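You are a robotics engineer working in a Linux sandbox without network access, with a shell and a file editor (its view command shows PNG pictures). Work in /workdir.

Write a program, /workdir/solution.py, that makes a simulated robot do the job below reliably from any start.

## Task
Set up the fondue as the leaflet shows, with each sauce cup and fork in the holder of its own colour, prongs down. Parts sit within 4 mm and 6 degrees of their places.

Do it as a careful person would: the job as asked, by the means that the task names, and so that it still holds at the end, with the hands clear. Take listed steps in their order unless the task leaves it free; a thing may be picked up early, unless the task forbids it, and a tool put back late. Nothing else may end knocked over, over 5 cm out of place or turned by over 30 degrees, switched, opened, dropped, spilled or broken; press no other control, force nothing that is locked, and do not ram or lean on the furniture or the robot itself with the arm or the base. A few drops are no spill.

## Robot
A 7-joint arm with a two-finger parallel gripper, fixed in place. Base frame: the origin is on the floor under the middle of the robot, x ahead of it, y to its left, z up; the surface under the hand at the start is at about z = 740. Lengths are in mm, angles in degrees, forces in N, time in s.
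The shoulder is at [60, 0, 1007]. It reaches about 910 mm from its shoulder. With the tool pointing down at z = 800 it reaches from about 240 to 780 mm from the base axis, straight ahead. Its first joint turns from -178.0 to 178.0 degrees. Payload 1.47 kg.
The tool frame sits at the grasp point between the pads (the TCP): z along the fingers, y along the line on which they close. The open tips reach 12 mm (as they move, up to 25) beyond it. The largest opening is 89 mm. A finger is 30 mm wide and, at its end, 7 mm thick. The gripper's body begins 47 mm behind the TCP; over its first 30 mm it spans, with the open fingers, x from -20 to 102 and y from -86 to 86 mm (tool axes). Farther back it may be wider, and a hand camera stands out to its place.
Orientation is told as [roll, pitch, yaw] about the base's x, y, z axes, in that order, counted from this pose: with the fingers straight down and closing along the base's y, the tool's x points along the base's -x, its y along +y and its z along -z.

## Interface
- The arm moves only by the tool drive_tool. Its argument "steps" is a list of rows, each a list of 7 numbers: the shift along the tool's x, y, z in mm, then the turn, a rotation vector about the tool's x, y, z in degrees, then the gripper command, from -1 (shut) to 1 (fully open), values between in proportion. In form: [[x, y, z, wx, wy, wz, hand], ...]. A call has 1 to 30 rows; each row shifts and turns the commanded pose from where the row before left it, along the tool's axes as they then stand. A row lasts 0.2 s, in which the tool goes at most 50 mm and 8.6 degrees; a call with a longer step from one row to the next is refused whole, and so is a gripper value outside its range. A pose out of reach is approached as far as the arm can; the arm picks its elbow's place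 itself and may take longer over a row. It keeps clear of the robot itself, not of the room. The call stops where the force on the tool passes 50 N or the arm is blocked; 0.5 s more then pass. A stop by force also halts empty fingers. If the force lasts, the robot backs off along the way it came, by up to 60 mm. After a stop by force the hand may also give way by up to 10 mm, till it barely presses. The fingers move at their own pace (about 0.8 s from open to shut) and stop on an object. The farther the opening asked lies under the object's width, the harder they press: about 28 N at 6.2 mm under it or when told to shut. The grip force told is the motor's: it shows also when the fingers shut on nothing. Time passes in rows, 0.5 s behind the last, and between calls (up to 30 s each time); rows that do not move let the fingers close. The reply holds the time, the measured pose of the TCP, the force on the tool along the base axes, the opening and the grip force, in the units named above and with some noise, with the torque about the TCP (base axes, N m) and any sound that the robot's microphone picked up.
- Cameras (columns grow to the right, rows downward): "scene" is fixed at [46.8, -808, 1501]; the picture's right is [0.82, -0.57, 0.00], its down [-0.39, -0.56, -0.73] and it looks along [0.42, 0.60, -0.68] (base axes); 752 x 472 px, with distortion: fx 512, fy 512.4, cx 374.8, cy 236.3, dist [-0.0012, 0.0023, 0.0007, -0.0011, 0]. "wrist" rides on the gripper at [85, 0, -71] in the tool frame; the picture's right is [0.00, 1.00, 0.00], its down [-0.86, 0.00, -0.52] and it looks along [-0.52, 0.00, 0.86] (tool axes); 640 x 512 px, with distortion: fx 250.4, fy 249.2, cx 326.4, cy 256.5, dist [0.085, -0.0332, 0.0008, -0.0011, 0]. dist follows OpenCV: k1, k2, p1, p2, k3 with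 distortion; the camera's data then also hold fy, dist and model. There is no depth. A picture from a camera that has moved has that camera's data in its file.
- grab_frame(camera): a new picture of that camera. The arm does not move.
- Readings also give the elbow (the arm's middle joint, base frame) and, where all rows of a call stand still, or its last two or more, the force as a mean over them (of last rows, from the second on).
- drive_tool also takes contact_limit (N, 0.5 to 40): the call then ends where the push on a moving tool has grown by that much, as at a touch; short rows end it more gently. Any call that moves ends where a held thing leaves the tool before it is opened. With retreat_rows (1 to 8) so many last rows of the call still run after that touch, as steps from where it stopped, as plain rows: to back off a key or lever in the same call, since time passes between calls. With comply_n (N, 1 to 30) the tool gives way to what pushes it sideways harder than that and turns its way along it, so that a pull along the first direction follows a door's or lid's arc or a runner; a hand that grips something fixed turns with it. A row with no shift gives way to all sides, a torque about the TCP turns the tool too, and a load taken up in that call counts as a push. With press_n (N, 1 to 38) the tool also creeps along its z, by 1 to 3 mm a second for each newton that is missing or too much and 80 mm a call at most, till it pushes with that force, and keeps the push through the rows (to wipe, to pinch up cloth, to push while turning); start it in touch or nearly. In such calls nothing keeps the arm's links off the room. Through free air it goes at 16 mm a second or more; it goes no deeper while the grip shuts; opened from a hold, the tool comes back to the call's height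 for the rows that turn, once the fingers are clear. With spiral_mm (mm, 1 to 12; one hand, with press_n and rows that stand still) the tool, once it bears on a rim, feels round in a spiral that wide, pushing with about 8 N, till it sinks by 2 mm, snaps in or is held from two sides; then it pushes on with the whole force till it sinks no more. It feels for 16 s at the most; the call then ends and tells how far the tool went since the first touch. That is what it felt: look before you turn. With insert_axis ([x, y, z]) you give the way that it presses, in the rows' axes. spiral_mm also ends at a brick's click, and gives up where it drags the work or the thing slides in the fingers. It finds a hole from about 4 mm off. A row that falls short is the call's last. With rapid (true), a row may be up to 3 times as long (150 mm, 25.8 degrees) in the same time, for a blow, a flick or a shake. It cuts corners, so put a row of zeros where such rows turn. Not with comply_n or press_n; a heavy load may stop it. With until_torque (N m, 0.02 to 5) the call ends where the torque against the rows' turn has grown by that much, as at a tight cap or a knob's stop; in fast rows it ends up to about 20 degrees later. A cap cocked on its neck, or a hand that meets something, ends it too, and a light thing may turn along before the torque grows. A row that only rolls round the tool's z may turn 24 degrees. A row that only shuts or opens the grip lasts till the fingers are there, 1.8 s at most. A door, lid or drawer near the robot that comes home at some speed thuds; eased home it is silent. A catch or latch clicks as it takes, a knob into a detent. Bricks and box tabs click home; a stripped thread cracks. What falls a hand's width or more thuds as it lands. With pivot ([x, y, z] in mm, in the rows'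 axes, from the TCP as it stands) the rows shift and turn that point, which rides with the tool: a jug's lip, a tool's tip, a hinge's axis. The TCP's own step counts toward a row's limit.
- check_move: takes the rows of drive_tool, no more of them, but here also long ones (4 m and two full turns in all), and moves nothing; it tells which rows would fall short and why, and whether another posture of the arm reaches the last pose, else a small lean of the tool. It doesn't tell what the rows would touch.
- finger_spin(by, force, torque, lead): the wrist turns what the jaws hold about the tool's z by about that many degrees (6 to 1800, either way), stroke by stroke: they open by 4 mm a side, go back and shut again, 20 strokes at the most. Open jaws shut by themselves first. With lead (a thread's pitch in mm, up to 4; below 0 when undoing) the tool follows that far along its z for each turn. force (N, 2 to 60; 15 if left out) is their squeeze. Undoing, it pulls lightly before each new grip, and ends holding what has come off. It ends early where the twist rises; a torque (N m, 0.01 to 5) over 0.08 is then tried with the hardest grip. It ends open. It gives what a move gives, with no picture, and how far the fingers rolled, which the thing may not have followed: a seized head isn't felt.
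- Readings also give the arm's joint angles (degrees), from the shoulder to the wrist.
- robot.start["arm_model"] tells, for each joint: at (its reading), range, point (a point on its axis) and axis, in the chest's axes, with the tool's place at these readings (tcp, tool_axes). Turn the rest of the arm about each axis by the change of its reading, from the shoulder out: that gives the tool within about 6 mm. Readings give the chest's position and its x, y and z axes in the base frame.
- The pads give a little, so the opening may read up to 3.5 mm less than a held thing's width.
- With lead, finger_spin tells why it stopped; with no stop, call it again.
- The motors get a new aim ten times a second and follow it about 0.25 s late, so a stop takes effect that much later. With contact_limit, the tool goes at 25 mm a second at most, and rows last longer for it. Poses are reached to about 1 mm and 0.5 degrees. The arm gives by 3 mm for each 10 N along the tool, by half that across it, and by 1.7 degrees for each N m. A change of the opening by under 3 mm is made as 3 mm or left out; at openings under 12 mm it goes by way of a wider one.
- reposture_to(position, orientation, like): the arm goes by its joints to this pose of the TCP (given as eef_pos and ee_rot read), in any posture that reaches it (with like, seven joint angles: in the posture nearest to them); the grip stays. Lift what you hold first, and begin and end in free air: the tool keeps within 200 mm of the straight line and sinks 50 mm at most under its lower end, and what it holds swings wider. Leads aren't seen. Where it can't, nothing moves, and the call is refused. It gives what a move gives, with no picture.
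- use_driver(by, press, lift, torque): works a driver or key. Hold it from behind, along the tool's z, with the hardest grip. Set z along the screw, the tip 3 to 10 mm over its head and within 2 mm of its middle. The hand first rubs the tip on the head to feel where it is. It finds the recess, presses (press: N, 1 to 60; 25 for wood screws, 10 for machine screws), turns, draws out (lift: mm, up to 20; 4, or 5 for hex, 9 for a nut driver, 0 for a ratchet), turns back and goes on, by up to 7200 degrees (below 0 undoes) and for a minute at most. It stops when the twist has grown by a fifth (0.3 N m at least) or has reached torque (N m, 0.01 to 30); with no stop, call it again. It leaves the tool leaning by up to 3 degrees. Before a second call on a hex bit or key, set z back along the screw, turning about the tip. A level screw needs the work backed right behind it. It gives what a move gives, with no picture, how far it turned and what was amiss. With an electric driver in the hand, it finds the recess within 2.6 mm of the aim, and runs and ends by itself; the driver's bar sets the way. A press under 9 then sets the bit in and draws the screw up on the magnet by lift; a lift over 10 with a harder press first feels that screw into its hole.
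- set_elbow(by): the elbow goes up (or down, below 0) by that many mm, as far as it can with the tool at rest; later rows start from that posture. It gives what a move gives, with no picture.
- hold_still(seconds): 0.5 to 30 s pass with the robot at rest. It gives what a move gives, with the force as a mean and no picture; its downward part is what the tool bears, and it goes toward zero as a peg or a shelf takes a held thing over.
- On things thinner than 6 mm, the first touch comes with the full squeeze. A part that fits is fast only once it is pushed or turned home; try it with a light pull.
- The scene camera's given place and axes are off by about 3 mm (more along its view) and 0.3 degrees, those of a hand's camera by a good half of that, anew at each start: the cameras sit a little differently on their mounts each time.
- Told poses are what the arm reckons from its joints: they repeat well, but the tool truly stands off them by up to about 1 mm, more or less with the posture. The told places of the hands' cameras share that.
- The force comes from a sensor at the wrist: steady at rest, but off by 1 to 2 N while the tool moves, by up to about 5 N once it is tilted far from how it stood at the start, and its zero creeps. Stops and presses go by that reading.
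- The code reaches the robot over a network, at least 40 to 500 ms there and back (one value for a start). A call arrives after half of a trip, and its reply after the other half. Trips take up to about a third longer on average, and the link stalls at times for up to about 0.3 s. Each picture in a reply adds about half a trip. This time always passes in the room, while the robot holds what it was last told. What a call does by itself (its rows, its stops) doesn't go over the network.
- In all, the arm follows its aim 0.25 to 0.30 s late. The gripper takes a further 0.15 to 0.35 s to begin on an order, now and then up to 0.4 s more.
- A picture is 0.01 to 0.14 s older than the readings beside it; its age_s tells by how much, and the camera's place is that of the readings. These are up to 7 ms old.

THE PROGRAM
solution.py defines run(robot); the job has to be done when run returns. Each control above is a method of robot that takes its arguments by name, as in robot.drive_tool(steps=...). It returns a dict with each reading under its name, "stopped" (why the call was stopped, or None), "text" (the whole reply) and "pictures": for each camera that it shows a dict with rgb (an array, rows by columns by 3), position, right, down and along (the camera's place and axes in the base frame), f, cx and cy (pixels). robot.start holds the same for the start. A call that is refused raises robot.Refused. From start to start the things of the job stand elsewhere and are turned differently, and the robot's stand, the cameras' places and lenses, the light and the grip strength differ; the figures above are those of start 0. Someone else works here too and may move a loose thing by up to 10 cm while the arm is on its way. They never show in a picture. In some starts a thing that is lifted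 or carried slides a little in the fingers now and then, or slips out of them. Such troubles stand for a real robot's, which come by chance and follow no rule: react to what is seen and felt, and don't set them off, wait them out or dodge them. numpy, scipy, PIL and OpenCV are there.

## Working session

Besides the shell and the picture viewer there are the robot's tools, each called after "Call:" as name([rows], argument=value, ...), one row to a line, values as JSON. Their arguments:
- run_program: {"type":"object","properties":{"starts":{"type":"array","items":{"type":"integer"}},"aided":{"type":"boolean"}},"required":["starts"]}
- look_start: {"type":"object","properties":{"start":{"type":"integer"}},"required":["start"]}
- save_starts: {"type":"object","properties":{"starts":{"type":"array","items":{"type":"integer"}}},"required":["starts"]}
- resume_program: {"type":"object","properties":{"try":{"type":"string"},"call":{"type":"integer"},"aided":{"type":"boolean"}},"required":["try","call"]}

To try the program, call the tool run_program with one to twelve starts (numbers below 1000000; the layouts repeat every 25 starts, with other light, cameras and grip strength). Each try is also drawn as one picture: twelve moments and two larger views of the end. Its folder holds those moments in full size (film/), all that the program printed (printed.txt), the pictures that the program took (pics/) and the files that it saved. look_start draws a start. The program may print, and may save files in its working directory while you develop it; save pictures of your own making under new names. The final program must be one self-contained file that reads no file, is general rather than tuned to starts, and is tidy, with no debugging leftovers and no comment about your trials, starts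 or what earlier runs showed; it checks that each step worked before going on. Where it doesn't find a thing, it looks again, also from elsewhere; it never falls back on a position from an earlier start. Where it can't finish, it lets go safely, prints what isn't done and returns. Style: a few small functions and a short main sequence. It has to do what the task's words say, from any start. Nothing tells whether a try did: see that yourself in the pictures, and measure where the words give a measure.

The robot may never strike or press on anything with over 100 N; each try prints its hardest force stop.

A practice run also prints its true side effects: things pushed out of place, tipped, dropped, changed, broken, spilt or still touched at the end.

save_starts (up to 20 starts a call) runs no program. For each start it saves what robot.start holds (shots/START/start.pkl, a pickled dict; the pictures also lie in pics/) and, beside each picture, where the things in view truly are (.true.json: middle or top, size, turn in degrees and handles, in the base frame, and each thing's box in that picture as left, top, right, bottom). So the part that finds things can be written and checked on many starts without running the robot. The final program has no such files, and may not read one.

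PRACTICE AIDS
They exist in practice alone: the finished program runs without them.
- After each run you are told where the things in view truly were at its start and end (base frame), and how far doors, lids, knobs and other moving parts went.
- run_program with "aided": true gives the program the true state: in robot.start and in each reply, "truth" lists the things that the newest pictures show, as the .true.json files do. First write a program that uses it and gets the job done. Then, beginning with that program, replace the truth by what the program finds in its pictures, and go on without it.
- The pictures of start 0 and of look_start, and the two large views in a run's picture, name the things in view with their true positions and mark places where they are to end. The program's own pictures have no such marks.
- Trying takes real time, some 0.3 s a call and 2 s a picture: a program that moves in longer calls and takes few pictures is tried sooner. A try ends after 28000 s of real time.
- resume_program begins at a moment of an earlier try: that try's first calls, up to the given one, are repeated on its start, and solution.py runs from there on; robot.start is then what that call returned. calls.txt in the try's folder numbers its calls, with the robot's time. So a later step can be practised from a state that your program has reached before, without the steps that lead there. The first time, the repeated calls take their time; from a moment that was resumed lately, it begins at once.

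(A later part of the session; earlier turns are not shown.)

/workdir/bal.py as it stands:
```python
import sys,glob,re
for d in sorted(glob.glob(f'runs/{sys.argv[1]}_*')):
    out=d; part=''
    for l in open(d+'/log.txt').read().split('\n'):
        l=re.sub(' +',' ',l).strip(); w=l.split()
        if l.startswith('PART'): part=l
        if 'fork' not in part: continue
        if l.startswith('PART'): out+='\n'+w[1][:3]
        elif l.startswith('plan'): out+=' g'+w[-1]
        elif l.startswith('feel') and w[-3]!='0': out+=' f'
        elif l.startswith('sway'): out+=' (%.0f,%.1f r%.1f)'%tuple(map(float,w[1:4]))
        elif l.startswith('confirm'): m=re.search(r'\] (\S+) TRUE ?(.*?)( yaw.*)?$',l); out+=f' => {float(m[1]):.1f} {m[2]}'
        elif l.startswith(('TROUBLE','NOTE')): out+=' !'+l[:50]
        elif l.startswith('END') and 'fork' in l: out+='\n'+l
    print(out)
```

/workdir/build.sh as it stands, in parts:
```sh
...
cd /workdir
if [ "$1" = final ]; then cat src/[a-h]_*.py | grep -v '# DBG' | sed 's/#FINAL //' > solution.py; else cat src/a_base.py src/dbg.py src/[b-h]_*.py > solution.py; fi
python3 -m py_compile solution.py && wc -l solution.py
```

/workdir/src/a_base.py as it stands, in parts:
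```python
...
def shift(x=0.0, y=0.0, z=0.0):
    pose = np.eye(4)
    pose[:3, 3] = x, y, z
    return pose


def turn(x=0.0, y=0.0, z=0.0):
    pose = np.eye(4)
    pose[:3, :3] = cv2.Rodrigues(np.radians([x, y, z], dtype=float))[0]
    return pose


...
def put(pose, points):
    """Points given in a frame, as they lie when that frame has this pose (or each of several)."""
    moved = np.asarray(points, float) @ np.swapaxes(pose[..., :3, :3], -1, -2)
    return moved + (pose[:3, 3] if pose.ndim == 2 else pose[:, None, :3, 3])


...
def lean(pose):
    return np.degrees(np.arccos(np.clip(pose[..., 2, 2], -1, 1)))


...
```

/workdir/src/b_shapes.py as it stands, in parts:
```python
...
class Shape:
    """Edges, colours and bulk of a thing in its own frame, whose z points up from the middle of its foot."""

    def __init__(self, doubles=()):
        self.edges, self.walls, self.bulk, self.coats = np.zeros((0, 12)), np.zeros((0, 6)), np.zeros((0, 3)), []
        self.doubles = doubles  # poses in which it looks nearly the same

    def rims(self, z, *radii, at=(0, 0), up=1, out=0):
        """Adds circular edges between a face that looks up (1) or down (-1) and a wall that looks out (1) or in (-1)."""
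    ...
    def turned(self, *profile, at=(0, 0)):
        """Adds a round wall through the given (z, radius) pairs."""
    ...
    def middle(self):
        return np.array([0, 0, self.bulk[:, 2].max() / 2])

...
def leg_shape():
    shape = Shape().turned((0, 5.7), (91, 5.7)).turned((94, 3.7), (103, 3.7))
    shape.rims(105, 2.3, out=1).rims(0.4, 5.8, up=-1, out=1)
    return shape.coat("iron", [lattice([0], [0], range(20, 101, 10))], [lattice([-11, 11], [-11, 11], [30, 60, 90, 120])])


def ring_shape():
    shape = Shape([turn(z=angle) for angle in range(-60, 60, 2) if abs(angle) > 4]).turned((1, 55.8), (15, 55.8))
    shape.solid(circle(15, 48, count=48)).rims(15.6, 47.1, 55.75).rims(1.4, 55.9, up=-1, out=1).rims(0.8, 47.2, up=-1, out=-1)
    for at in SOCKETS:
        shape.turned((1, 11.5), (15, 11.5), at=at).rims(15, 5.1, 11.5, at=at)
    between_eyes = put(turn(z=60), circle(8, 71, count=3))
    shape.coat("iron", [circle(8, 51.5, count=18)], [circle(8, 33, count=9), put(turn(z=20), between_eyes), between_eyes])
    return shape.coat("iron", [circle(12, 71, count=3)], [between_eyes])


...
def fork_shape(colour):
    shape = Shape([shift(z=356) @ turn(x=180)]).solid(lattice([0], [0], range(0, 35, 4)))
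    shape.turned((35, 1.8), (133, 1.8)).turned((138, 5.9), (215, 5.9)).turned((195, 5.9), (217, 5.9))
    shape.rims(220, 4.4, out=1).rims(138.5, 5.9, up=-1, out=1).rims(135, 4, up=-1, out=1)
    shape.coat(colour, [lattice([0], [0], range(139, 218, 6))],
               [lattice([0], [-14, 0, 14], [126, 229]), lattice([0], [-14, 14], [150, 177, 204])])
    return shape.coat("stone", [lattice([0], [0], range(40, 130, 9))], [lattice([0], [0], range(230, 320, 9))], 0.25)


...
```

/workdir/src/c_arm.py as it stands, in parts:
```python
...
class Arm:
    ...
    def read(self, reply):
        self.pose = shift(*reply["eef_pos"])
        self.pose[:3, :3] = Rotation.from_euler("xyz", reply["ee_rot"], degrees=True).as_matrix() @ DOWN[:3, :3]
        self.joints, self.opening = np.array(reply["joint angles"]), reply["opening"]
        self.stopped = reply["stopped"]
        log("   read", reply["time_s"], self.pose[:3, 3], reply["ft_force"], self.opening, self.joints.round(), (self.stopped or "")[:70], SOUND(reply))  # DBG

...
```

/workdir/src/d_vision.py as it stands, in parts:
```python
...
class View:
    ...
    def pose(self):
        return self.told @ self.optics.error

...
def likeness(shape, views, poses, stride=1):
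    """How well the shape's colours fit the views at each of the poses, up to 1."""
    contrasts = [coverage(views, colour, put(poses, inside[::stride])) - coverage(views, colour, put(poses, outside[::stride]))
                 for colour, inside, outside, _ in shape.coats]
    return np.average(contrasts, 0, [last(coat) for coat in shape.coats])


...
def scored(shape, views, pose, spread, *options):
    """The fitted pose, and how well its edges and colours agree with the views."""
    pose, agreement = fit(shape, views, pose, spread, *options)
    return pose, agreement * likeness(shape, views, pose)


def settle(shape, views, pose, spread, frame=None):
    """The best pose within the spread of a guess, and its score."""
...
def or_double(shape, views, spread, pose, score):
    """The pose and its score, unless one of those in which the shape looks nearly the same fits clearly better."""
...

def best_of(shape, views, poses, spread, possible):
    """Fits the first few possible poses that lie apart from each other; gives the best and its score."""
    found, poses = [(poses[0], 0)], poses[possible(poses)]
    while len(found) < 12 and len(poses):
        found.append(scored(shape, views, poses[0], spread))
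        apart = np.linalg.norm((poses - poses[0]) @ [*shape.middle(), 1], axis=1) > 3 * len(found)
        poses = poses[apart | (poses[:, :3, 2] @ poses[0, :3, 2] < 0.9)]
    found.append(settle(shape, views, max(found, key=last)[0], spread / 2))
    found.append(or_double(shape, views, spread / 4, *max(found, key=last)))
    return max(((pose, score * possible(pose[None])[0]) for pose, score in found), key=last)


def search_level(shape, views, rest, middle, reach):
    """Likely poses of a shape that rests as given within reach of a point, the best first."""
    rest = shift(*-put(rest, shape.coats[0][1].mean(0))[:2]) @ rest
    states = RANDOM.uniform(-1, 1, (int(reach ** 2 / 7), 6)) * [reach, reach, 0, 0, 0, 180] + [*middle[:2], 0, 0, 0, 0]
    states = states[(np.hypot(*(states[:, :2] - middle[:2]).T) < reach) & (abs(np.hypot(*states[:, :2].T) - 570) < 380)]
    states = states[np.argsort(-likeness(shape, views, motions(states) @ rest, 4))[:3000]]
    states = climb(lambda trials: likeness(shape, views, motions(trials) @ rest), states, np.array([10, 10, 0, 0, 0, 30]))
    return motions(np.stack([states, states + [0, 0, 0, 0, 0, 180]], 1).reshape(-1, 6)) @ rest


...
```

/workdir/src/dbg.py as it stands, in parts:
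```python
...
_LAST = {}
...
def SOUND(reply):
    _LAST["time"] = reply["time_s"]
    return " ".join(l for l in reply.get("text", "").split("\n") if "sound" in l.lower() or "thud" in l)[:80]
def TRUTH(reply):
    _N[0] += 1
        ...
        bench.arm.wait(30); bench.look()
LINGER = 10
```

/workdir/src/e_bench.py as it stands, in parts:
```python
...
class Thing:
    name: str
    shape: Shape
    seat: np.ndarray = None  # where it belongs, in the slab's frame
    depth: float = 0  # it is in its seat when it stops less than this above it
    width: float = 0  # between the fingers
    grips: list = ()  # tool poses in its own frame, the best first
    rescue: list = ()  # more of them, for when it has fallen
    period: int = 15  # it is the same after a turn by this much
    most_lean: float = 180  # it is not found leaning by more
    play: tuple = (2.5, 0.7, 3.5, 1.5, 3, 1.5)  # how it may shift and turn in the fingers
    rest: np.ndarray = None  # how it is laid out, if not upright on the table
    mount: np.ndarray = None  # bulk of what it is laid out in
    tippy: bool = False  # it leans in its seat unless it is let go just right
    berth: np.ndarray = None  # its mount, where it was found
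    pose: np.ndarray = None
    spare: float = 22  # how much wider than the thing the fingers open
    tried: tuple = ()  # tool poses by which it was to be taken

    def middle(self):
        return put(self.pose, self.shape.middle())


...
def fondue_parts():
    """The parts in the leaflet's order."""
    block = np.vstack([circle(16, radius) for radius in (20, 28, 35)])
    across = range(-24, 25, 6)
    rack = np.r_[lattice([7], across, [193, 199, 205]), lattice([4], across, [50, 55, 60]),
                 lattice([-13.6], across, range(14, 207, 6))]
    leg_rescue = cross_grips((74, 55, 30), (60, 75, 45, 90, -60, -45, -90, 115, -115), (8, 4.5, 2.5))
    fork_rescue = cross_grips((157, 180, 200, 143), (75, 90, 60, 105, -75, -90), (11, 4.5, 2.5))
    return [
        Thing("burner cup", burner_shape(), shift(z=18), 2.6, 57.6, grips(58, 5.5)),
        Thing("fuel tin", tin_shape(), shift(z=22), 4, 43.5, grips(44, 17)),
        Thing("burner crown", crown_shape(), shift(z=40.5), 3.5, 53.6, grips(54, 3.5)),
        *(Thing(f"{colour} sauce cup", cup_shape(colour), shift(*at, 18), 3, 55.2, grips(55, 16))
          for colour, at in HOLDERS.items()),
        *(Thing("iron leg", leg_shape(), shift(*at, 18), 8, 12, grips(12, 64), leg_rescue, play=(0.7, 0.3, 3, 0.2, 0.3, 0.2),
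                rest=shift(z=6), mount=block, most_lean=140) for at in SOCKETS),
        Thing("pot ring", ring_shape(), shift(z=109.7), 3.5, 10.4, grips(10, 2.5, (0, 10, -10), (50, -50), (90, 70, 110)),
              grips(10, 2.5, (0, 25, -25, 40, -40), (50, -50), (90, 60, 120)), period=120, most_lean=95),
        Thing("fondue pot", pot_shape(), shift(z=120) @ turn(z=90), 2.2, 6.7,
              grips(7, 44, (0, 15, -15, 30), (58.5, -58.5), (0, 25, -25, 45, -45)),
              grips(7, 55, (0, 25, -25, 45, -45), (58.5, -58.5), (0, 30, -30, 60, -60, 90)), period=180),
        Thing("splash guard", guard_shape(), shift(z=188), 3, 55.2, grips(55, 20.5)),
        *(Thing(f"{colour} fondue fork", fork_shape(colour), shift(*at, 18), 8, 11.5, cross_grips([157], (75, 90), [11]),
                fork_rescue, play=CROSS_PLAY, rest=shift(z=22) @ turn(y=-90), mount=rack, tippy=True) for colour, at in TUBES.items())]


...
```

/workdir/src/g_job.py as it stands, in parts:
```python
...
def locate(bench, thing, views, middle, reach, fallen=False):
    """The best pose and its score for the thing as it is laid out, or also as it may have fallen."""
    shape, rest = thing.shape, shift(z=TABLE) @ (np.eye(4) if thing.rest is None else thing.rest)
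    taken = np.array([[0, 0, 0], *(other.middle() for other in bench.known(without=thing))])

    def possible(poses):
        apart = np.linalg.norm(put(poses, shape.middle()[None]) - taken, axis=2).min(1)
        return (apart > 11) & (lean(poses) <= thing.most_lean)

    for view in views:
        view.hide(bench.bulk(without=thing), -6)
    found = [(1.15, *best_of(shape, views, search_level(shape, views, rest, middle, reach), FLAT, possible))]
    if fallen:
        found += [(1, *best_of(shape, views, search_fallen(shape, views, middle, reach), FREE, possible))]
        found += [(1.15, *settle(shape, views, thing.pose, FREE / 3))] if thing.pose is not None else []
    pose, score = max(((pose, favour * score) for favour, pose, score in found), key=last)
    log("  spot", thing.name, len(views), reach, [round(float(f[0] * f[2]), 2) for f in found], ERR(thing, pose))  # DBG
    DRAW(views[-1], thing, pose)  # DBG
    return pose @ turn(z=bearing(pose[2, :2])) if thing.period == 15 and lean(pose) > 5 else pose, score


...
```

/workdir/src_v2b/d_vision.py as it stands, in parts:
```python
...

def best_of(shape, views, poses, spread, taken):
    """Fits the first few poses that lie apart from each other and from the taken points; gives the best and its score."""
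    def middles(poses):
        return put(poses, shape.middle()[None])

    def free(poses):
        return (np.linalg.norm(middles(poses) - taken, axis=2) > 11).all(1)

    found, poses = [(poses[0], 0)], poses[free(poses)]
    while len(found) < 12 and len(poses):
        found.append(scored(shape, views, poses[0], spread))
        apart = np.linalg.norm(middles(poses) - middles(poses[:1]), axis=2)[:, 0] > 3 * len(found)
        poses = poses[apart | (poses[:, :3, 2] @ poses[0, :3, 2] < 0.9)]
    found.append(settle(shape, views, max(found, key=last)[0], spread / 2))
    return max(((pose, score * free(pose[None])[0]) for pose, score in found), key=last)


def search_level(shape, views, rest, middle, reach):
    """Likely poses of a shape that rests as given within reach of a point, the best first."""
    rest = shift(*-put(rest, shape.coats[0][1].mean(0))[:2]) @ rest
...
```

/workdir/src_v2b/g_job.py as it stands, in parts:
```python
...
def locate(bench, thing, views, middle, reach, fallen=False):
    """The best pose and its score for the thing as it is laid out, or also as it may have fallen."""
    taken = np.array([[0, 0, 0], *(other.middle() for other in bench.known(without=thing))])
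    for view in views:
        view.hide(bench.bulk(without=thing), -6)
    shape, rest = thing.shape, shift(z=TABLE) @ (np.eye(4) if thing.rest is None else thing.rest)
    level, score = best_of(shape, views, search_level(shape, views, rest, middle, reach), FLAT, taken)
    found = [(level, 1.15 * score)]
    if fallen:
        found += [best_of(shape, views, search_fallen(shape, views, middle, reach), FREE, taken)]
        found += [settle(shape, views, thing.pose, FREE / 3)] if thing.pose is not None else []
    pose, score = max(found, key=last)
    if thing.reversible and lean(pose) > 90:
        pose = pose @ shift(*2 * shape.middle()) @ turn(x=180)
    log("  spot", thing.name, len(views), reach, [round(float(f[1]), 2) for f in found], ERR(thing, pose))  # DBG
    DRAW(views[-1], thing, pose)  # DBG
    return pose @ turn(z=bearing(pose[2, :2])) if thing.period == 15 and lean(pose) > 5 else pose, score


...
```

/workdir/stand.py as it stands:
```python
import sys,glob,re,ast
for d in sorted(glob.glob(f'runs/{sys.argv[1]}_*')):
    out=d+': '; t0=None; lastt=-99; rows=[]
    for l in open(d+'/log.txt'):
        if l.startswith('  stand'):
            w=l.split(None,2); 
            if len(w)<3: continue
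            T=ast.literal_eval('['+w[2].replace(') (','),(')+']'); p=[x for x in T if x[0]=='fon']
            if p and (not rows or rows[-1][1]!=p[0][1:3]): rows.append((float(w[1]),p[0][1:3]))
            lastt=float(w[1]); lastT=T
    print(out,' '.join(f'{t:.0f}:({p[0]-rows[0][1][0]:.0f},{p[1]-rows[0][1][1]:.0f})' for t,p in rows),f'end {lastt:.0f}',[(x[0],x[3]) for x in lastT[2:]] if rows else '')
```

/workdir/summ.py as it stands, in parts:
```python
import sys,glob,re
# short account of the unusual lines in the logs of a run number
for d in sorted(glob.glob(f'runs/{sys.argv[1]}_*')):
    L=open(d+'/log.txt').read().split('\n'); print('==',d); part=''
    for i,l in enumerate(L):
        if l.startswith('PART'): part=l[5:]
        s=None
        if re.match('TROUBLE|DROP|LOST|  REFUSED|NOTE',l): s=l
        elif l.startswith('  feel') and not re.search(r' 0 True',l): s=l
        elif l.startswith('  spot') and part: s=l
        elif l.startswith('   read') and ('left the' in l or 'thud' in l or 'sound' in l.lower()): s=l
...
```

Call:
run_program(starts=[224,232,246,248], aided=true)

```text
start 224: the program ran to its end; ended at 976 s after 362 calls; force stops 0; side effects: none; picture: runs/040_start224/film.png
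truly, at the start (base frame, mm): soapstone fondue slab middle [459.0, -75.0, 784.0], turned -90.0 degrees; burner cup middle [673.0, 112.0, 749.0], turned -110.0 degrees; fuel tin middle [650.0, 251.0, 756.0], turned -138.0 degrees; burner crown middle [567.0, 119.0, 748.0], turned -97.0 degrees; iron leg middle [660.0, -231.0, 798.0], turned -79.0 degrees; iron leg middle [670.0, -280.0, 798.0], turned -79.0 degrees; iron leg middle [679.0, -329.0, 798.0], turned -79.0 degrees; pot ring middle [375.0, 391.0, 748.0], turned -105.0 degrees; fondue pot middle [409.0, 230.0, 777.0], turned -1.0 degrees; splash guard middle [671.0, 417.0, 756.0], turned -153.0 degrees; green sauce cup middle [335.0, -281.0, 758.0], turned 118.0 degrees; red sauce cup middle [342.0, -430.0, 758.0], turned -26.0 degrees; blue sauce cup middle [546.0, -581.0, 758.0], turned 63.0 degrees; yellow sauce cup middle [355.0, -556.0, 758.0], turned -88.0 degrees; blue fondue fork middle [441.0, -363.0, 762.0], turned 2.0 degrees; yellow fondue fork middle [483.0, -362.0, 762.0], turned 2.0 degrees
truly, at the end (base frame, mm): soapstone fondue slab middle [459.0, -75.0, 784.0], turned -90.0 degrees; burner cup middle [458.0, -76.0, 767.0], turned -115.0 degrees; fuel tin middle [458.0, -76.0, 778.0], turned 179.0 degrees; burner crown middle [459.0, -76.0, 789.0], turned -138.0 degrees; iron leg middle [426.0, -19.0, 810.0], turned -20.0 degrees; iron leg middle [524.0, -76.0, 810.0], turned -37.0 degrees; pot ring middle [453.0, -85.0, 857.0], turned 150.0 degrees; fondue pot middle [458.0, -76.0, 896.0], turned -90.0 degrees; splash guard middle [458.0, -76.0, 944.0], turned 164.0 degrees; green sauce cup middle [537.0, -155.0, 776.0], turned 176.0 degrees; red sauce cup middle [380.0, 3.0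, 776.0], turned 30.0 degrees; blue sauce cup middle [538.0, 3.0, 776.0], turned 101.0 degrees; yellow sauce cup middle [380.0, -154.0, 776.0], turned -47.0 degrees; blue fondue fork middle [581.0, -43.0, 868.0], turned -78.0 degrees; yellow fondue fork middle [439.0, -196.0, 868.0], turned 62.0 degrees; red fondue fork middle [435.0, 49.0, 868.0], turned -45.0 degrees
The fondue is set up.

start 232: the program ran to its end; ended at 948 s after 323 calls; force stops 0; side effects: none; picture: runs/040_start232/film.png
truly, at the start (base frame, mm): soapstone fondue slab middle [484.0, -137.0, 784.0], turned -95.0 degrees; burner cup middle [569.0, 196.0, 749.0], turned 97.0 degrees; fuel tin middle [561.0, 68.0, 756.0], turned -24.0 degrees; burner crown middle [677.0, 231.0, 748.0], turned 75.0 degrees; iron leg middle [677.0, -350.0, 798.0], turned -99.0 degrees; iron leg middle [669.0, -399.0, 798.0], turned -99.0 degrees; iron leg middle [661.0, -449.0, 798.0], turned -99.0 degrees; pot ring middle [380.0, 348.0, 748.0], turned 127.0 degrees; fondue pot middle [395.0, 119.0, 777.0], turned -9.0 degrees; splash guard middle [682.0, 364.0, 756.0], turned -103.0 degrees; green sauce cup middle [366.0, -345.0, 758.0], turned -74.0 degrees; red sauce cup middle [356.0, -425.0, 758.0], turned -92.0 degrees; blue sauce cup middle [351.0, -514.0, 758.0], turned -179.0 degrees; yellow sauce cup middle [374.0, -655.0, 758.0], turned 88.0 degrees; blue fondue fork middle [434.0, -465.0, 762.0], turned 0.0 degrees; yellow fondue fork middle [476.0, -465.0, 762.0], turned 0.0 degrees
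truly, at the end (base frame, mm): soapstone fondue slab middle [484.0, -137.0, 784.0], turned -95.0 degrees; burner cup middle [484.0, -136.0, 767.0], turned -44.0 degrees; burner crown middle [485.0, -137.0, 789.0], turned 42.0 degrees; iron leg middle [549.0, -143.0, 810.0], turned -42.0 degrees; iron leg middle [455.0, -79.0, 811.0], turned -27.0 degrees; iron leg middle [447.0, -192.0, 811.0], turned -88.0 degrees; pot ring middle [478.0, -147.0, 858.0], turned 146.0 degrees; fondue pot middle [484.0, -139.0, 897.0], turned -94.0 degrees; splash guard middle [484.0, -138.0, 945.0], turned -142.0 degrees; green sauce cup middle [557.0, -221.0, 776.0], turned -14.0 degrees; red sauce cup middle [412.0, -52.0, 776.0], turned 19.0 degrees; blue sauce cup middle [570.0, -65.0, 776.0], turned -137.0 degrees; yellow sauce cup middle [399.0, -208.0, 776.0], turned 106.0 degrees; blue fondue fork middle [608.0, -115.0, 868.0], turned -84.0 degrees; yellow fondue fork middle [451.0, -258.0, 868.0], turned 67.0 degrees; red fondue fork middle [474.0, -11.0, 868.0], turned -52.0 degrees
green fondue fork: there is no free way for the arm
The fondue is set up.

start 246: the program ran to its end; ended at 960 s after 324 calls; force stops 0; side effects: none; picture: runs/040_start246/film.png
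truly, at the start (base frame, mm): soapstone fondue slab middle [481.0, -140.0, 784.0], turned -89.0 degrees; burner cup middle [625.0, 73.0, 749.0], turned -72.0 degrees; fuel tin middle [574.0, 222.0, 756.0], turned -165.0 degrees; burner crown middle [534.0, 106.0, 748.0], turned -48.0 degrees; iron leg middle [634.0, -338.0, 798.0], turned -74.0 degrees; iron leg middle [648.0, -386.0, 798.0], turned -74.0 degrees; iron leg middle [661.0, -434.0, 798.0], turned -74.0 degrees; pot ring middle [398.0, 257.0, 748.0], turned 179.0 degrees; fondue pot middle [392.0, 111.0, 777.0], turned -1.0 degrees; splash guard middle [747.0, 293.0, 756.0], turned 66.0 degrees; green sauce cup middle [360.0, -345.0, 758.0], turned -85.0 degrees; red sauce cup middle [335.0, -429.0, 758.0], turned 142.0 degrees; blue sauce cup middle [355.0, -518.0, 758.0], turned -80.0 degrees; yellow sauce cup middle [341.0, -668.0, 758.0], turned -50.0 degrees; blue fondue fork middle [426.0, -471.0, 762.0], turned -1.0 degrees; yellow fondue fork middle [468.0, -471.0, 762.0], turned -1.0 degrees
truly, at the end (base frame, mm): soapstone fondue slab middle [481.0, -140.0, 784.0], turned -89.0 degrees; burner cup middle [481.0, -139.0, 767.0], turned -73.0 degrees; burner crown middle [480.0, -140.0, 789.0], turned -79.0 degrees; iron leg middle [448.0, -85.0, 811.0], turned -36.0 degrees; iron leg middle [450.0, -198.0, 811.0], turned -73.0 degrees; pot ring middle [477.0, -149.0, 858.0], turned 151.0 degrees; fondue pot middle [480.0, -140.0, 897.0], turned -88.0 degrees; splash guard middle [481.0, -140.0, 945.0], turned 37.0 degrees; green sauce cup middle [561.0, -216.0, 776.0], turned -29.0 degrees; red sauce cup middle [400.0, -64.0, 776.0], turned -102.0 degrees; blue sauce cup middle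 [557.0, -59.0, 776.0], turned -55.0 degrees; yellow sauce cup middle [404.0, -220.0, 776.0], turned -20.0 degrees; blue fondue fork middle [602.0, -105.0, 868.0], turned -78.0 degrees; yellow fondue fork middle [463.0, -262.0, 868.0], turned 73.0 degrees; red fondue fork middle [457.0, -18.0, 868.0], turned -61.0 degrees; green fondue fork middle [603.0, -169.0, 868.0], turned 46.0 degrees
green fondue fork: there is no free way for the arm
The fondue is set up.

start 248: the program ran to its end; ended at 4574 s after 1613 calls; force stops 0; side effects: none; picture: runs/040_start248/film.png
truly, at the start (base frame, mm): soapstone fondue slab middle [439.0, -84.0, 784.0], turned -89.0 degrees; burner cup middle [715.0, 191.0, 749.0], turned 87.0 degrees; fuel tin middle [614.0, 149.0, 756.0], turned -26.0 degrees; burner crown middle [647.0, 46.0, 748.0], turned -121.0 degrees; iron leg middle [642.0, -293.0, 798.0], turned -82.0 degrees; iron leg middle [649.0, -343.0, 798.0], turned -82.0 degrees; iron leg middle [656.0, -392.0, 798.0], turned -82.0 degrees; pot ring middle [406.0, 411.0, 748.0], turned -85.0 degrees; fondue pot middle [415.0, 182.0, 777.0], turned 88.0 degrees; splash guard middle [700.0, 331.0, 756.0], turned -43.0 degrees; green sauce cup middle [386.0, -282.0, 758.0], turned -84.0 degrees; red sauce cup middle [386.0, -461.0, 758.0], turned 92.0 degrees; blue sauce cup middle [308.0, -458.0, 758.0], turned 102.0 degrees; yellow sauce cup middle [574.0, -609.0, 758.0], turned -4.0 degrees; blue fondue fork middle [457.0, -375.0, 762.0], turned 0.0 degrees; yellow fondue fork middle [499.0, -375.0, 762.0], turned 0.0 degrees
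truly, at the end (base frame, mm): soapstone fondue slab middle [439.0, -84.0, 784.0], turned -89.0 degrees; burner cup middle [439.0, -84.0, 767.0], turned 71.0 degrees; fuel tin middle [439.0, -84.0, 778.0], turned -46.0 degrees; burner crown middle [439.0, -84.0, 789.0], turned -141.0 degrees; iron leg middle [408.0, -141.0, 810.0], turned -65.0 degrees; iron leg middle [405.0, -28.0, 810.0], turned -9.0 degrees; pot ring middle [449.0, -84.0, 858.0], turned -89.0 degrees; fondue pot middle [438.0, -84.0, 896.0], turned -89.0 degrees; splash guard middle [438.0, -84.0, 944.0], turned -74.0 degrees; green sauce cup middle [519.0, -161.0, 776.0], turned 12.0 degrees; red sauce cup middle [359.0, -7.0, 776.0], turned 123.0 degrees; blue sauce cup middle [516.0, -3.0, 776.0], turned 79.0 degrees; yellow sauce cup middle [362.0, -164.0, 776.0], turned 33.0 degrees; blue fondue fork middle [560.0, -52.0, 868.0], turned -79.0 degrees; yellow fondue fork middle [420.0, -206.0, 868.0], turned 75.0 degrees; red fondue fork middle [415.0, 40.0, 868.0], turned -44.0 degrees
yellow fondue fork: the yellow fondue fork does not stay in sight
yellow fondue fork: the yellow fondue fork does not stay in sight
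yellow fondue fork: the yellow fondue fork does not stay in sight
yellow fondue fork: there is no free way for the arm
yellow fondue fork: the yellow fondue fork does not stay in sight
yellow fondue fork: the yellow fondue fork does not stay in sight
yellow fondue fork: the yellow fondue fork does not stay in sight
yellow fondue fork: there is no free way for the arm
red fondue fork: the red fondue fork does not stay in sight
red fondue fork: the red fondue fork does not stay in sight
red fondue fork: there is no free way for the arm
red fondue fork: there is no free way for the arm
red fondue fork: there is no free way for the arm
red fondue fork: the red fondue fork does not stay in sight
red fondue fork: the red fondue fork does not stay in sight
red fondue fork: the red fondue fork does not stay in sight
red fondue fork: the red fondue fork does not stay in sight
Not done: red fondue fork, green fondue fork
```

```bash
cd /workdir; python3 summ.py 040 | cut -c1-150 | grep -v "^1  |" | head -70; python3 bal.py 040 | cut -c1-330; python3 stand.py 040; grep -c "  elbow" runs/040*/log.txt
```

```text
== runs/040_start224
812 green fondue | NOTE unwind [ -48.4 39.8 18.2 65.4 53.4 115.8 -113.4]
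== runs/040_start232
673 green fondue | NOTE unwind [116.7 13. -80.8 141.3 -74.2 87. 141.7]
677 green fondue | TROUBLE there is no free way for the arm
700 green fondue |  spot green fondue fork 3 170 [0.63, 0.55, 0.64] 
751 green fondue | NOTE unwind [-61.9 64.4 47.9 47.5 43.6 113.3 -99.4]
== runs/040_start246
114 fuel tin |  refit fuel tin -0.01 moved [ 1.1 1.5 -0.1] [0. 0. 0.] err [22.6 54.7 0.1] tilt 0.0/0
135 fuel tin |  spot fuel tin 3 170 [0.75, 0.67, -0.0] err [-0.4 0.8 0.2] tilt 0.0/0
682 green fondue | NOTE unwind [ 2.9 7.7 36.5 135.5 -74.7 107.7 145. ]
686 green fondue | TROUBLE there is no free way for the arm
709 green fondue |  spot green fondue fork 3 170 [0.65, 0.56, 0.65] 
760 green fondue | NOTE unwind [ -72.8 52.3 49.7 72.3 48.3 99.3 -107.6]
== runs/040_start248
599 yellow fondu |  refit yellow fondue fork 0.3 moved [ 1.9 9.4 356.9] [ 85.7 158.1 -2.8] err [ 0.4 2. 137. ] tilt 178.2/1
601 yellow fondu | NOTE doubt yellow fondue fork
626 yellow fondu |  spot yellow fondue fork 3 170 [0.13, 0.33, 0.28] err [-2.9 -5.1 2.7] tilt 4.6/1
635 yellow fondu |  refit yellow fondue fork 0.31 moved [ 12.2 23.7 354.8] [-128.2 -125.6 13.9] err [ 0.4 3.5 138.2] tilt 175.4/1
648 yellow fondu |  refit yellow fondue fork 0.01 moved [-1.1 -1.5 0.4] [ 0. -0. 0.5] err [ -0.6 2. 138.6] tilt 175.4/1
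658 yellow fondu | NOTE unwind [-59. 88.1 132.9 52.1 17.5 171. 142.3]
672 yellow fondu |  spot yellow fondue fork 3 170 [0.14, 0.19, 0.33] err [ 1.3 2.3 137.4] tilt 178.9/1
681 yellow fondu |  refit yellow fondue fork 0.01 moved [-3.6 -1.5 0.4] [ 0. -0. 0.9] err [ -2.3 0.8 137.9] tilt 178.9/1
705 yellow fondu |  spot yellow fondue fork 3 170 [0.13, 0.2, 0.38] err [ 1.3 2.5 136.1] tilt 178.6/1
716 yellow fondu |  refit yellow fondue fork 0.01 moved [-1.1 0.6 -0.2] [-0. 0. 0.3] err [ 0.3 3.2 135.9] tilt 178.6/1
738 yellow fondu |  spot yellow fondue fork 3 170 [0.16, 0.28, 0.32] err [ 1.2 1.5 135.8] tilt 179.5/1
759 yellow fondu |  spot yellow fondue fork 3 80 [0.13, 0.18, 0.33] err [ 1.2 2.4 136.6] tilt 178.9/1
768 yellow fondu |  refit yellow fondue fork 0.01 moved [ 0.2 1.8 -0.6] [ 0. -0. 0.1] err [ 1.5 4.3 136. ] tilt 178.9/1
790 yellow fondu |  spot yellow fondue fork 3 170 [0.12, 0.22, 0.29] err [ 1.6 2.1 136.6] tilt 178.9/1
811 yellow fondu |  spot yellow fondue fork 3 80 [0.13, 0.24, 0.28] err [ 1.3 1.9 136. ] tilt 179.1/1
812 yellow fondu | TROUBLE the yellow fondue fork does not stay in sight
833 yellow fondu |  spot yellow fondue fork 3 170 [0.13, 0.21, 0.25] err [ 1.2 2.3 135.7] tilt 178.7/1
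852 yellow fondu |  spot yellow fondue fork 3 80 [0.14, 0.2, 0.27] err [ 1.4 2. 136.3] tilt 179.3/1
861 yellow fondu |  refit yellow fondue fork 0.0 moved [ 1.2 -1.3 0.3] [-0. 0. 0.8] err [ 2.6 0.7 136.5] tilt 179.3/1
883 yellow fondu |  spot yellow fondue fork 3 170 [0.13, 0.19, 0.29] err [ 1.5 2.3 136.1] tilt 178.8/1
904 yellow fondu |  spot yellow fondue fork 3 80 [0.12, 0.19, 0.28] err [ 2.4 2.2 135.8] tilt 178.3/1
913 yellow fondu |  refit yellow fondue fork 0.02 moved [-0.6 0.7 -0.8] [-0. -0. -0.9] err [ 1.8 2.9 135. ] tilt 178.3/1
935 yellow fondu |  spot yellow fondue fork 3 170 [0.13, 0.21, 0.38] err [ 1.9 2.7 135.8] tilt 178.5/1
968 yellow fondu |  spot yellow fondue fork 3 170 [0.14, 0.19, 0.28] err [ 1.6 2.4 135.3] tilt 178.7/1
991 yellow fondu |  spot yellow fondue fork 3 80 [0.14, 0.22, 0.27] err [ 1.8 2.6 134.9] tilt 178.3/1
1000 yellow fondu |  refit yellow fondue fork 0.0 moved [ 1.2 -0.1 -0.8] [ 0. -0. 0.1] err [ 3. 2.5 134.1] tilt 178.3/1
1022 yellow fondu |  spot yellow fondue fork 3 170 [0.13, 0.21, 0.34] err [ 1.7 2.4 134.8] tilt 178.7/1
1033 yellow fondu |  refit yellow fondue fork 0.02 moved [ 4.4 -2.8 -0.1] [ 0. -0. 0.1] err [ 6.1 -0.4 134.7] tilt 178.7/1
1055 yellow fondu |  spot yellow fondue fork 3 170 [0.13, 0.19, 0.32] err [ 1.6 2.5 135. ] tilt 178.7/1
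1076 yellow fondu |  spot yellow fondue fork 3 80 [0.13, 0.2, 0.32] err [ 1.8 2.4 135.5] tilt 178.7/1
1077 yellow fondu | TROUBLE the yellow fondue fork does not stay in sight
1100 yellow fondu |  spot yellow fondue fork 3 170 [0.15, 0.2, 0.28] err [ 1.7 2.4 135.4] tilt 178.5/1
1119 yellow fondu |  spot yellow fondue fork 3 80 [0.14, 0.2, 0.28] err [ 1.6 2.5 135.7] tilt 178.6/1
1128 yellow fondu |  refit yellow fondue fork 0.01 moved [-2.9 -0.3 -0.4] [-0. 0. -0.1] err [ -1.3 2.2 135.4] tilt 178.6/1
1150 yellow fondu |  spot yellow fondue fork 3 170 [0.13, 0.21, 0.3] err [ 1.5 2.4 135.9] tilt 178.8/1
1171 yellow fondu |  spot yellow fondue fork 3 80 [0.14, 0.22, 0.29] err [ 1.6 2.5 135.4] tilt 178.7/1
1180 yellow fondu |  refit yellow fondue fork 0.01 moved [ 0.7 -1. -0.4] [-0. 0. 0.1] err [ 2.3 1.5 135. ] tilt 178.7/1
1204 yellow fondu |  spot yellow fondue fork 3 170 [0.14, 0.19, 0.38] err [ 1.7 2.6 136.4] tilt 178.5/1
1213 yellow fondu |  refit yellow fondue fork 0.01 moved [ 2. -0.9 -0.5] [ 0. 0. -0.3] err [ 3.7 1.7 135.9] tilt 178.5/1
1235 yellow fondu |  spot yellow fondue fork 3 170 [0.13, 0.19, 0.28] err [ 1.9 2.1 136.3] tilt 178.8/1
1256 yellow fondu |  spot yellow fondue fork 3 80 [0.14, 0.18, 0.28] err [ 1.5 2.5 135.8] tilt 178.4/1
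1287 yellow fondu |  spot yellow fondue fork 3 170 [0.14, 0.21, 0.31] err [ 1.3 2. 136.1] tilt 179.1/1
1308 yellow fondu |  spot yellow fondue fork 3 80 [0.14, 0.23, 0.31] err [ 2.3 1.9 136.2] tilt 178.5/1
1339 yellow fondu |  spot yellow fondue fork 3 170 [0.13, 0.21, 0.29] err [ 1.7 2.2 136.3] tilt 178.8/1
1360 yellow fondu |  spot yellow fondue fork 3 80 [0.12, 0.19, 0.3] err [ 1.8 2.4 135.8] tilt 178.8/1
1361 yellow fondu | TROUBLE the yellow fondue fork does not stay in sight
1382 yellow fondu |  spot yellow fondue fork 3 170 [0.14, 0.19, 0.28] err [ 1.9 2.4 136.1] tilt 178.6/1
1401 yellow fondu |  spot yellow fondue fork 3 80 [0.13, 0.21, 0.27] err [ 1.4 1.8 135.6] tilt 179.1/1
1404 yellow fondu | NOTE unwind [-41.9 -23.8 13.5 111.5 -8.4 85.5 66.7]
1406 yellow fondu | TROUBLE there is no free way for the arm
1429 yellow fondu |  spot yellow fondue fork 3 170 [0.13, 0.32, 0.33] err [ 1.5 2.1 135.9] tilt 179.0/1
1448 yellow fondu |  spot yellow fondue fork 3 80 [0.13, 0.21, 0.34] err [ 1.1 1.7 135.5] tilt 179.5/1
1457 yellow fondu |  refit yellow fondue fork 0.0 moved [ 3.9 -1.4 -0.1] [ 0. 0. -0.9] err [ 5. 0.3 135.4] tilt 179.5/1
1479 yellow fondu |  spot yellow fondue fork 3 170 [0.14, 0.2, 0.31] err [ 1.3 2.2 135.8] tilt 178.9/1
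1500 yellow fondu |  spot yellow fondue fork 3 80 [0.12, 0.18, 0.29] err [ 1.4 1.7 135.9] tilt 179.3/1
runs/040_start224
blu g[0] (-0,-0.0 r0.0) => 1.1 [-0.3 -1.9 -0. ] tilt 1
yel g[0] (-2,3.1 r0.0) (3,-2.4 r0.1) (-2,3.1 r-0.1) (9,-2.4 r-0.1) (9,-2.9 r-0.1) (6,-3.3 r-0.0) (-5,-3.2 r-0.4) (-7,2.9 r-0.3) (12,2.3 r-0.1) (6,0.7 r0.0) (-1,-2.4 r-0.1) (-1,-1.9 r0.2) => 2.2 [ 1.6 3.4 -0. ] tilt 2
red g[0] (-1,-0.1 r-0.1) => 0.9 
gre g[0] (1,-0.1 r0.2) => 0.3  !NOTE unwind [ -48.4 39.8 18.2 65.4 53.4 115.8 -113
END blue fondue fork [ 0.7 -0.9 -0. ] tilt 0 yaw -78
END yellow fondue fork [ 1.6 3.4 -0. ] tilt 2 yaw 62
END red fondue fork
END green fondue fork
runs/040_start232
blu g[0] (1,-0.8 r-0.2) => 0.5 [ 0.3 -0.8 0. ] tilt 0
yel g[1] (0,-1.9 r0.1) => 0.8 [-1.6 1.5 0. ] tilt 1
red g[1] (1,2.9 r0.1) (-2,-3.5 r-0.0) (1,-1.3 r0.0) => 0.6 
gre g[1] !NOTE unwind [116.7 13. -80.8 141.3 -74.2 87. 141.7 !TROUBLE there is no free way for the arm
gre g[9] (-3,1.2 r0.2) => 1.6  !NOTE unwind [-61.9 64.4 47.9 47.5 43.6 113.3 -99.4
END blue fondue fork [-0.7 -0.8 0. ] tilt 0 yaw -79
END yellow fondue fork [-1.6 0.5 0. ] tilt 0 yaw 72
END red fondue fork
END green fondue fork
runs/040_start246
blu g[0] (2,-0.2 r0.1) => 0.1 [ 0.6 -1.1 -0. ] tilt 0
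yel g[1] (-0,-0.3 r-0.2) => 1.5 [ 0.9 2.4 -0. ] tilt 1
red g[1] (0,-1.4 r0.1) => 0.7 
gre g[1] !NOTE unwind [ 2.9 7.7 36.5 135.5 -74.7 107.7 145.  !TROUBLE there is no free way for the arm
gre g[9] (4,-0.2 r0.1) => 0.9  !NOTE unwind [ -72.8 52.3 49.7 72.3 48.3 99.3 -107.
END blue fondue fork [ 0.6 -1.1 -0. ] tilt 0 yaw -80
END yellow fondue fork [ 0.9 2.4 -0. ] tilt 1 yaw 71
END red fondue fork
END green fondue fork
runs/040_start248
blu g[0] (-3,-1.8 r-0.0) => 1.9 [ 0.1 -3.3 -0. ] tilt 2
yel g[0] (-4,-2.0 r-0.1) => 178.2 [-1.1 2.8 -0. ] tilt 1 !NOTE doubt yellow fondue fork
yel g[0] g[0] !NOTE unwind [-59. 88.1 132.9 52.1 17.5 171. 142.3] g[0] g[0] g[0] !TROUBLE the yellow fondue fork does not stay in si
yel g[0] g[1] g[0] g[1] g[0] !TROUBLE the yellow fondue fork does not stay in si
yel g[1] g[0] g[1] g[0] g[0] !TROUBLE the yellow fondue fork does not stay in si
yel g[1] !NOTE unwind [-41.9 -23.8 13.5 111.5 -8.4 85.5 66.7 !TROUBLE there is no free way for the arm
yel g[1] g[1] g[1] g[1] g[7] !TROUBLE the yellow fondue fork does not stay in si
yel g[8] g[8] g[6] g[7] !NOTE unwind [ 18.8 -10. -82.6 121.2 69.1 103.9 -12 g[13] !TROUBLE the yellow fondue fork does not stay in si
yel g[9] g[8] g[5] g[9] g[6] !NOTE unwind [ 81.5 -20.1 -144.4 115.7 70.1 116.8 - !TROUBLE the yellow fondue fork does not stay in si
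yel g[7] !NOTE unwind [ 67.5 -19.4 -125.8 109.8 58.4 109. -1 g[9] g[12] g[0] !NOTE unwind [-57.5 -26.4 24.5 112.2 -2.7 84.7 61.5 !TROUBLE there is no free way for the arm
yel
red g[0] (-5,2.3 r0.1) (2,2.9 r0.1) (1,-0.7 r0.1) => 179.1  !NOTE doubt red fondue fork
red g[0] g[0] g[0] g[0] g[0] !TROUBLE the red fondue fork does not stay in sight
red g[0] g[0] g[1] g[1] g[0] !TROUBLE the red fondue fork does not stay in sight
red g[1] g[1] g[1] !NOTE unwind [-25.6 -38.3 24.7 119.3 1.8 88.5 60.2] !TROUBLE there is no free way for the arm
red g[1] g[1] g[1] g[0] !NOTE unwind [-22.4 -37.1 22.9 119. 0.2 88.6 61.9] !TROUBLE there is no free way for the arm
red g[1] g[0] g[1] !NOTE unwind [-23.9 -37.6 23.5 119.1 1.2 88.5 60.8] !TROUBLE there is no free way for the arm
red g[8] g[1] !NOTE unwind [ 150.2 -60.5 -121. 52.8 33.9 158.7 80 g[14] g[14] g[1] !TROUBLE the red fondue fork does not stay in sight
red g[7] g[8] g[5] g[14] g[6] !NOTE unwind [-37.8 -14.4 85.1 134.7 -70.7 110.5 13 !TROUBLE the red fondue fork does not stay in sight
red g[4] g[0] g[5] g[7] g[4] !TROUBLE the red fondue fork does not stay in sight
red g[8] g[9] g[6] !NOTE unwind [-95.2 -9.2 141.8 124.8 -69.7 124.3 13 g[12] !NOTE unwind [-47.6 -14.7 96.1 134.8 -68.7 110.2 13 g[13] !TROUBLE the red fondue fork does not stay in sight !NOTE unwind [-24.2 -30.4 22.9 100.6 -1.8 100.8 60.
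END blue fondue fork [ 0.1 -3.3 -0. ] tilt 2 yaw -80
END yellow fondue fork [-0.1 2.8 -0. ] tilt 1 yaw 74
END red fondue fork
END green fondue fork
runs/040_start224:  402:(0,0) end 975 [('blu', 0), ('yel', 2)]
runs/040_start232:  402:(0,0) 424:(0,-1) 549:(-1,-2) end 948 [('blu', 0), ('yel', 0)]
runs/040_start246:  426:(0,0) end 960 [('blu', 0), ('yel', 1)]
runs/040_start248:  404:(0,0) 496:(-1,0) end 4574 [('blu', 2), ('yel', 1)]
runs/040_start224/log.txt:5
runs/040_start232/log.txt:8
runs/040_start246/log.txt:12
runs/040_start248/log.txt:89
```

```bash
cd /workdir && python3 - <<'E'
p='src/b_shapes.py'; s=open(p).read()
s=s.replace('''    def __init__(self, doubles=()):''','''    def __init__(self, doubles=(), most_lean=180):''')
s=s.replace('''        self.doubles = doubles  # poses in which it looks nearly the same
''','''        self.doubles = doubles  # poses in which it looks nearly the same
        self.most_lean = most_lean  # it does not come to rest leaning by more
''')
s=s.replace("shape = Shape().turned((0, 5.7), (91, 5.7))","shape = Shape(most_lean=130).turned((0, 5.7), (91, 5.7))")
s=s.replace("range(-60, 60, 2) if abs(angle) > 4])","range(-60, 60, 2) if abs(angle) > 4], most_lean=95)")
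s=s.replace("Shape([shift(z=356) @ turn(x=180)])","Shape([shift(z=356) @ turn(x=180)], most_lean=130)")
open(p,'w').write(s)
p='src/e_bench.py'; s=open(p).read()
s=s.replace("    most_lean: float = 180  # it is not found leaning by more\n","").replace(", most_lean=95","").replace(", most_lean=140","")
open(p,'w').write(s)
p='src/d_vision.py'; s=open(p).read()
s=s.replace("    return pose, agreement * likeness(shape, views, pose)\n","    return pose, agreement * likeness(shape, views, pose) * (lean(pose) <= shape.most_lean)\n")
a=s.index('def best_of('); b=s.index('def search_level(')
s=s[:a]+'''def best_of(shape, views, poses, spread, taken):
    """Fits the first few poses that lie apart from each other and from the taken points; gives the best and its score."""
    def middles(poses):
        return put(poses, shape.middle()[None])

    def free(poses):
        return (np.linalg.norm(middles(poses) - taken, axis=2) > 11).all(1)

    found, poses = [(poses[0], 0)], poses[free(poses) & (lean(poses) <= shape.most_lean)]
    while len(found) < 12 and len(poses):
        found.append(scored(shape, views, poses[0], spread))
        apart = np.linalg.norm(middles(poses) - middles(poses[:1]), axis=2)[:, 0] > 3 * len(found)
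        poses = poses[apart | (poses[:, :3, 2] @ poses[0, :3, 2] < 0.9)]
    found.append(settle(shape, views, max(found, key=last)[0], spread / 2))
    found.append(or_double(shape, views, spread / 4, *max(found, key=last)))
    return max(((pose, score * free(pose[None])[0]) for pose, score in found), key=last)


'''+s[b:]
open(p,'w').write(s)
p='src/g_job.py'; s=open(p).read()
s=s.replace('''
    def possible(poses):
        apart = np.linalg.norm(put(poses, shape.middle()[None]) - taken, axis=2).min(1)
        return (apart > 11) & (lean(poses) <= thing.most_lean)

''','').replace("FLAT, possible)","FLAT, taken)").replace("FREE, possible)","FREE, taken)")
open(p,'w').write(s)
p='src/dbg.py'; s=open(p).read()
s=s.replace('''    _LAST["time"] = reply["time_s"]
''','''    _LAST["time"] = reply["time_s"]
    if _LAST["time"] > LIMIT: raise SystemExit("too long")
''').replace("LINGER = 10","LINGER = 1\nLIMIT = 1400")
open(p,'w').write(s)
E
sed -n 640,680p runs/040_start232/log.txt | grep -v "  off" | tr -s ' ' | cut -c1-190; grep -n "stand 5[2-5]\|^PART.*fork" runs/040_start232/log.txt | cut -c1-200
```

```text
 read 545.2 [466.7 1.6 914.6] [-0.6, -0.6, -0.1] 11.6 [103. 43. -68. 141. -57. 62. 146.] 
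 read 546.1 [468.2 1.7 914.6] [-1.9, -0.2, 0.3] 11.6 [103. 43. -68. 141. -57. 62. 146.] 
 read 547.3 [468.2 1.4 914.7] [-0.6, -0.6, -0.3] 17.1 [103. 44. -68. 141. -57. 62. 146.] 
 read 549.4 [468.2 1.3 914.7] [-0.5, -0.5, -0.2] 17.1 [103. 44. -68. 141. -57. 62. 146.] 
 look 59
 stand 549.4 ('fon', 484.0, -139.0, 0) ('spl', 484.0, -138.0, 0) ('blu', 608.0, -115.0, 0) ('yel', 451.0, -258.0, 0)
 refit red fondue fork 0.17 moved [0. 0.2 0.3] [ 0.2 1.2 -0. ] 
 sway -2.26 -3.47 -0.04 [-0. 0.1]
 read 550.7 [468.6 -1.2 914.7] [-0.6, -0.6, -0.2] 17.1 [103. 43. -68. 141. -58. 62. 146.] 
 read 552.0 [468.6 -1.1 914.8] [-0.5, -0.6, -0.3] 11.6 [103. 43. -68. 141. -58. 62. 146.] 
 read 552.8 [467.5 1.8 914.9] [-0.5, -0.6, -0.4] 11.6 [103. 44. -67. 141. -57. 62. 146.] 
 read 554.0 [467.6 1.8 914.9] [-0.5, -0.6, -0.2] 17.1 [103. 44. -67. 141. -57. 62. 146.] 
 read 556.1 [467.6 1.8 914.9] [-0.6, -0.5, -0.2] 17.1 [103. 44. -67. 141. -57. 62. 146.] 
 look 60
 stand 556.1 ('fon', 484.0, -139.0, 0) ('spl', 484.0, -138.0, 0) ('blu', 608.0, -115.0, 0) ('yel', 451.0, -258.0, 0)
 refit red fondue fork 0.16 moved [0.4 0.3 0.2] [-0.3 0.1 -0. ] 
 sway 0.85 -1.26 0.03 [-0.3 -0. ]
 read 557.7 [467.6 1.8 914.9] [-0.4, -0.7, -0.2] 29.3 [103. 44. -67. 141. -57. 62. 146.] 
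 read 559.1 [ 467.1 1.1 1011.3] [-0.8, -0.9, 0.1] 29.3 [122. 32. -90. 143. -64. 70. 136.] 
 look 61
 stand 559.1 ('fon', 484.0, -139.0, 0) ('spl', 484.0, -138.0, 0) ('blu', 608.0, -115.0, 0) ('yel', 451.0, -258.0, 0)
 refit red fondue fork 0.36 moved [-0.6 2.5 -0.2] [ 0.7 0.3 -0.2] 
 confirm red fondue fork [-0.3 1.8 -0.4] 0.55 TRUE 
PART green fondue fork
 plan green fondue fork 5.77 [1]
 read 561.0 [ 466.6 1.9 1011.5] [-0.7, -0.8, -0.1] 33.1 [122. 32. -89. 143. -64. 70. 136.] 
 read 562.2 [ 466.7 1.7 1011.7] [-0.3, -0.8, -0.2] 33.1 [117. 13. -81. 141. -74. 87. 142.] 
 elbow [117. 13. -81. 141. -74. 87. 142.]
 read 563.1 [ 466.6 1.9 1011.6] [-0.3, -0.6, -0.2] 33.1 [117. 13. -81. 141. -74. 87. 142.] 
NOTE unwind [116.7 13. -80.8 141.3 -74.2 87. 141.7]
 read 565.3 [ 466.6 1.1 1099.2] [-0.1, -0.6, -0.2] 33.1 [ 147. 24. -116. 140. -71. 80. 127.] 
 read 570.1 [ 449.8 1. 1129.6] [0.1, -0.5, -0.5] 33.1 [ -0. -16. 0. 106. 0. 89. -0.] 
TROUBLE there is no free way for the arm
PART green fondue fork
 read 573.0 [ 449.9 1. 1129.4] [0.3, -0.5, -0.7] 88.7 [ -0. -16. 0. 107. 0. 89. -0.] 
504:PART blue fondue fork
549:PART yellow fondue fork
596:PART red fondue fork
622:  stand 529.8 ('fon', 485.0, -138.0, 0) ('spl', 484.0, -138.0, 0) ('blu', 608.0, -115.0, 0) ('yel', 451.0, -257.0, 1)
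635:  stand 542.9 ('fon', 485.0, -138.0, 0) ('spl', 484.0, -138.0, 0) ('blu', 608.0, -115.0, 0) ('yel', 451.0, -259.0, 0)
646:  stand 549.4 ('fon', 484.0, -139.0, 0) ('spl', 484.0, -138.0, 0) ('blu', 608.0, -115.0, 0) ('yel', 451.0, -258.0, 0)
657:  stand 556.1 ('fon', 484.0, -139.0, 0) ('spl', 484.0, -138.0, 0) ('blu', 608.0, -115.0, 0) ('yel', 451.0, -258.0, 0)
664:  stand 559.1 ('fon', 484.0, -139.0, 0) ('spl', 484.0, -138.0, 0) ('blu', 608.0, -115.0, 0) ('yel', 451.0, -258.0, 0)
667:PART green fondue fork
679:PART green fondue fork
```

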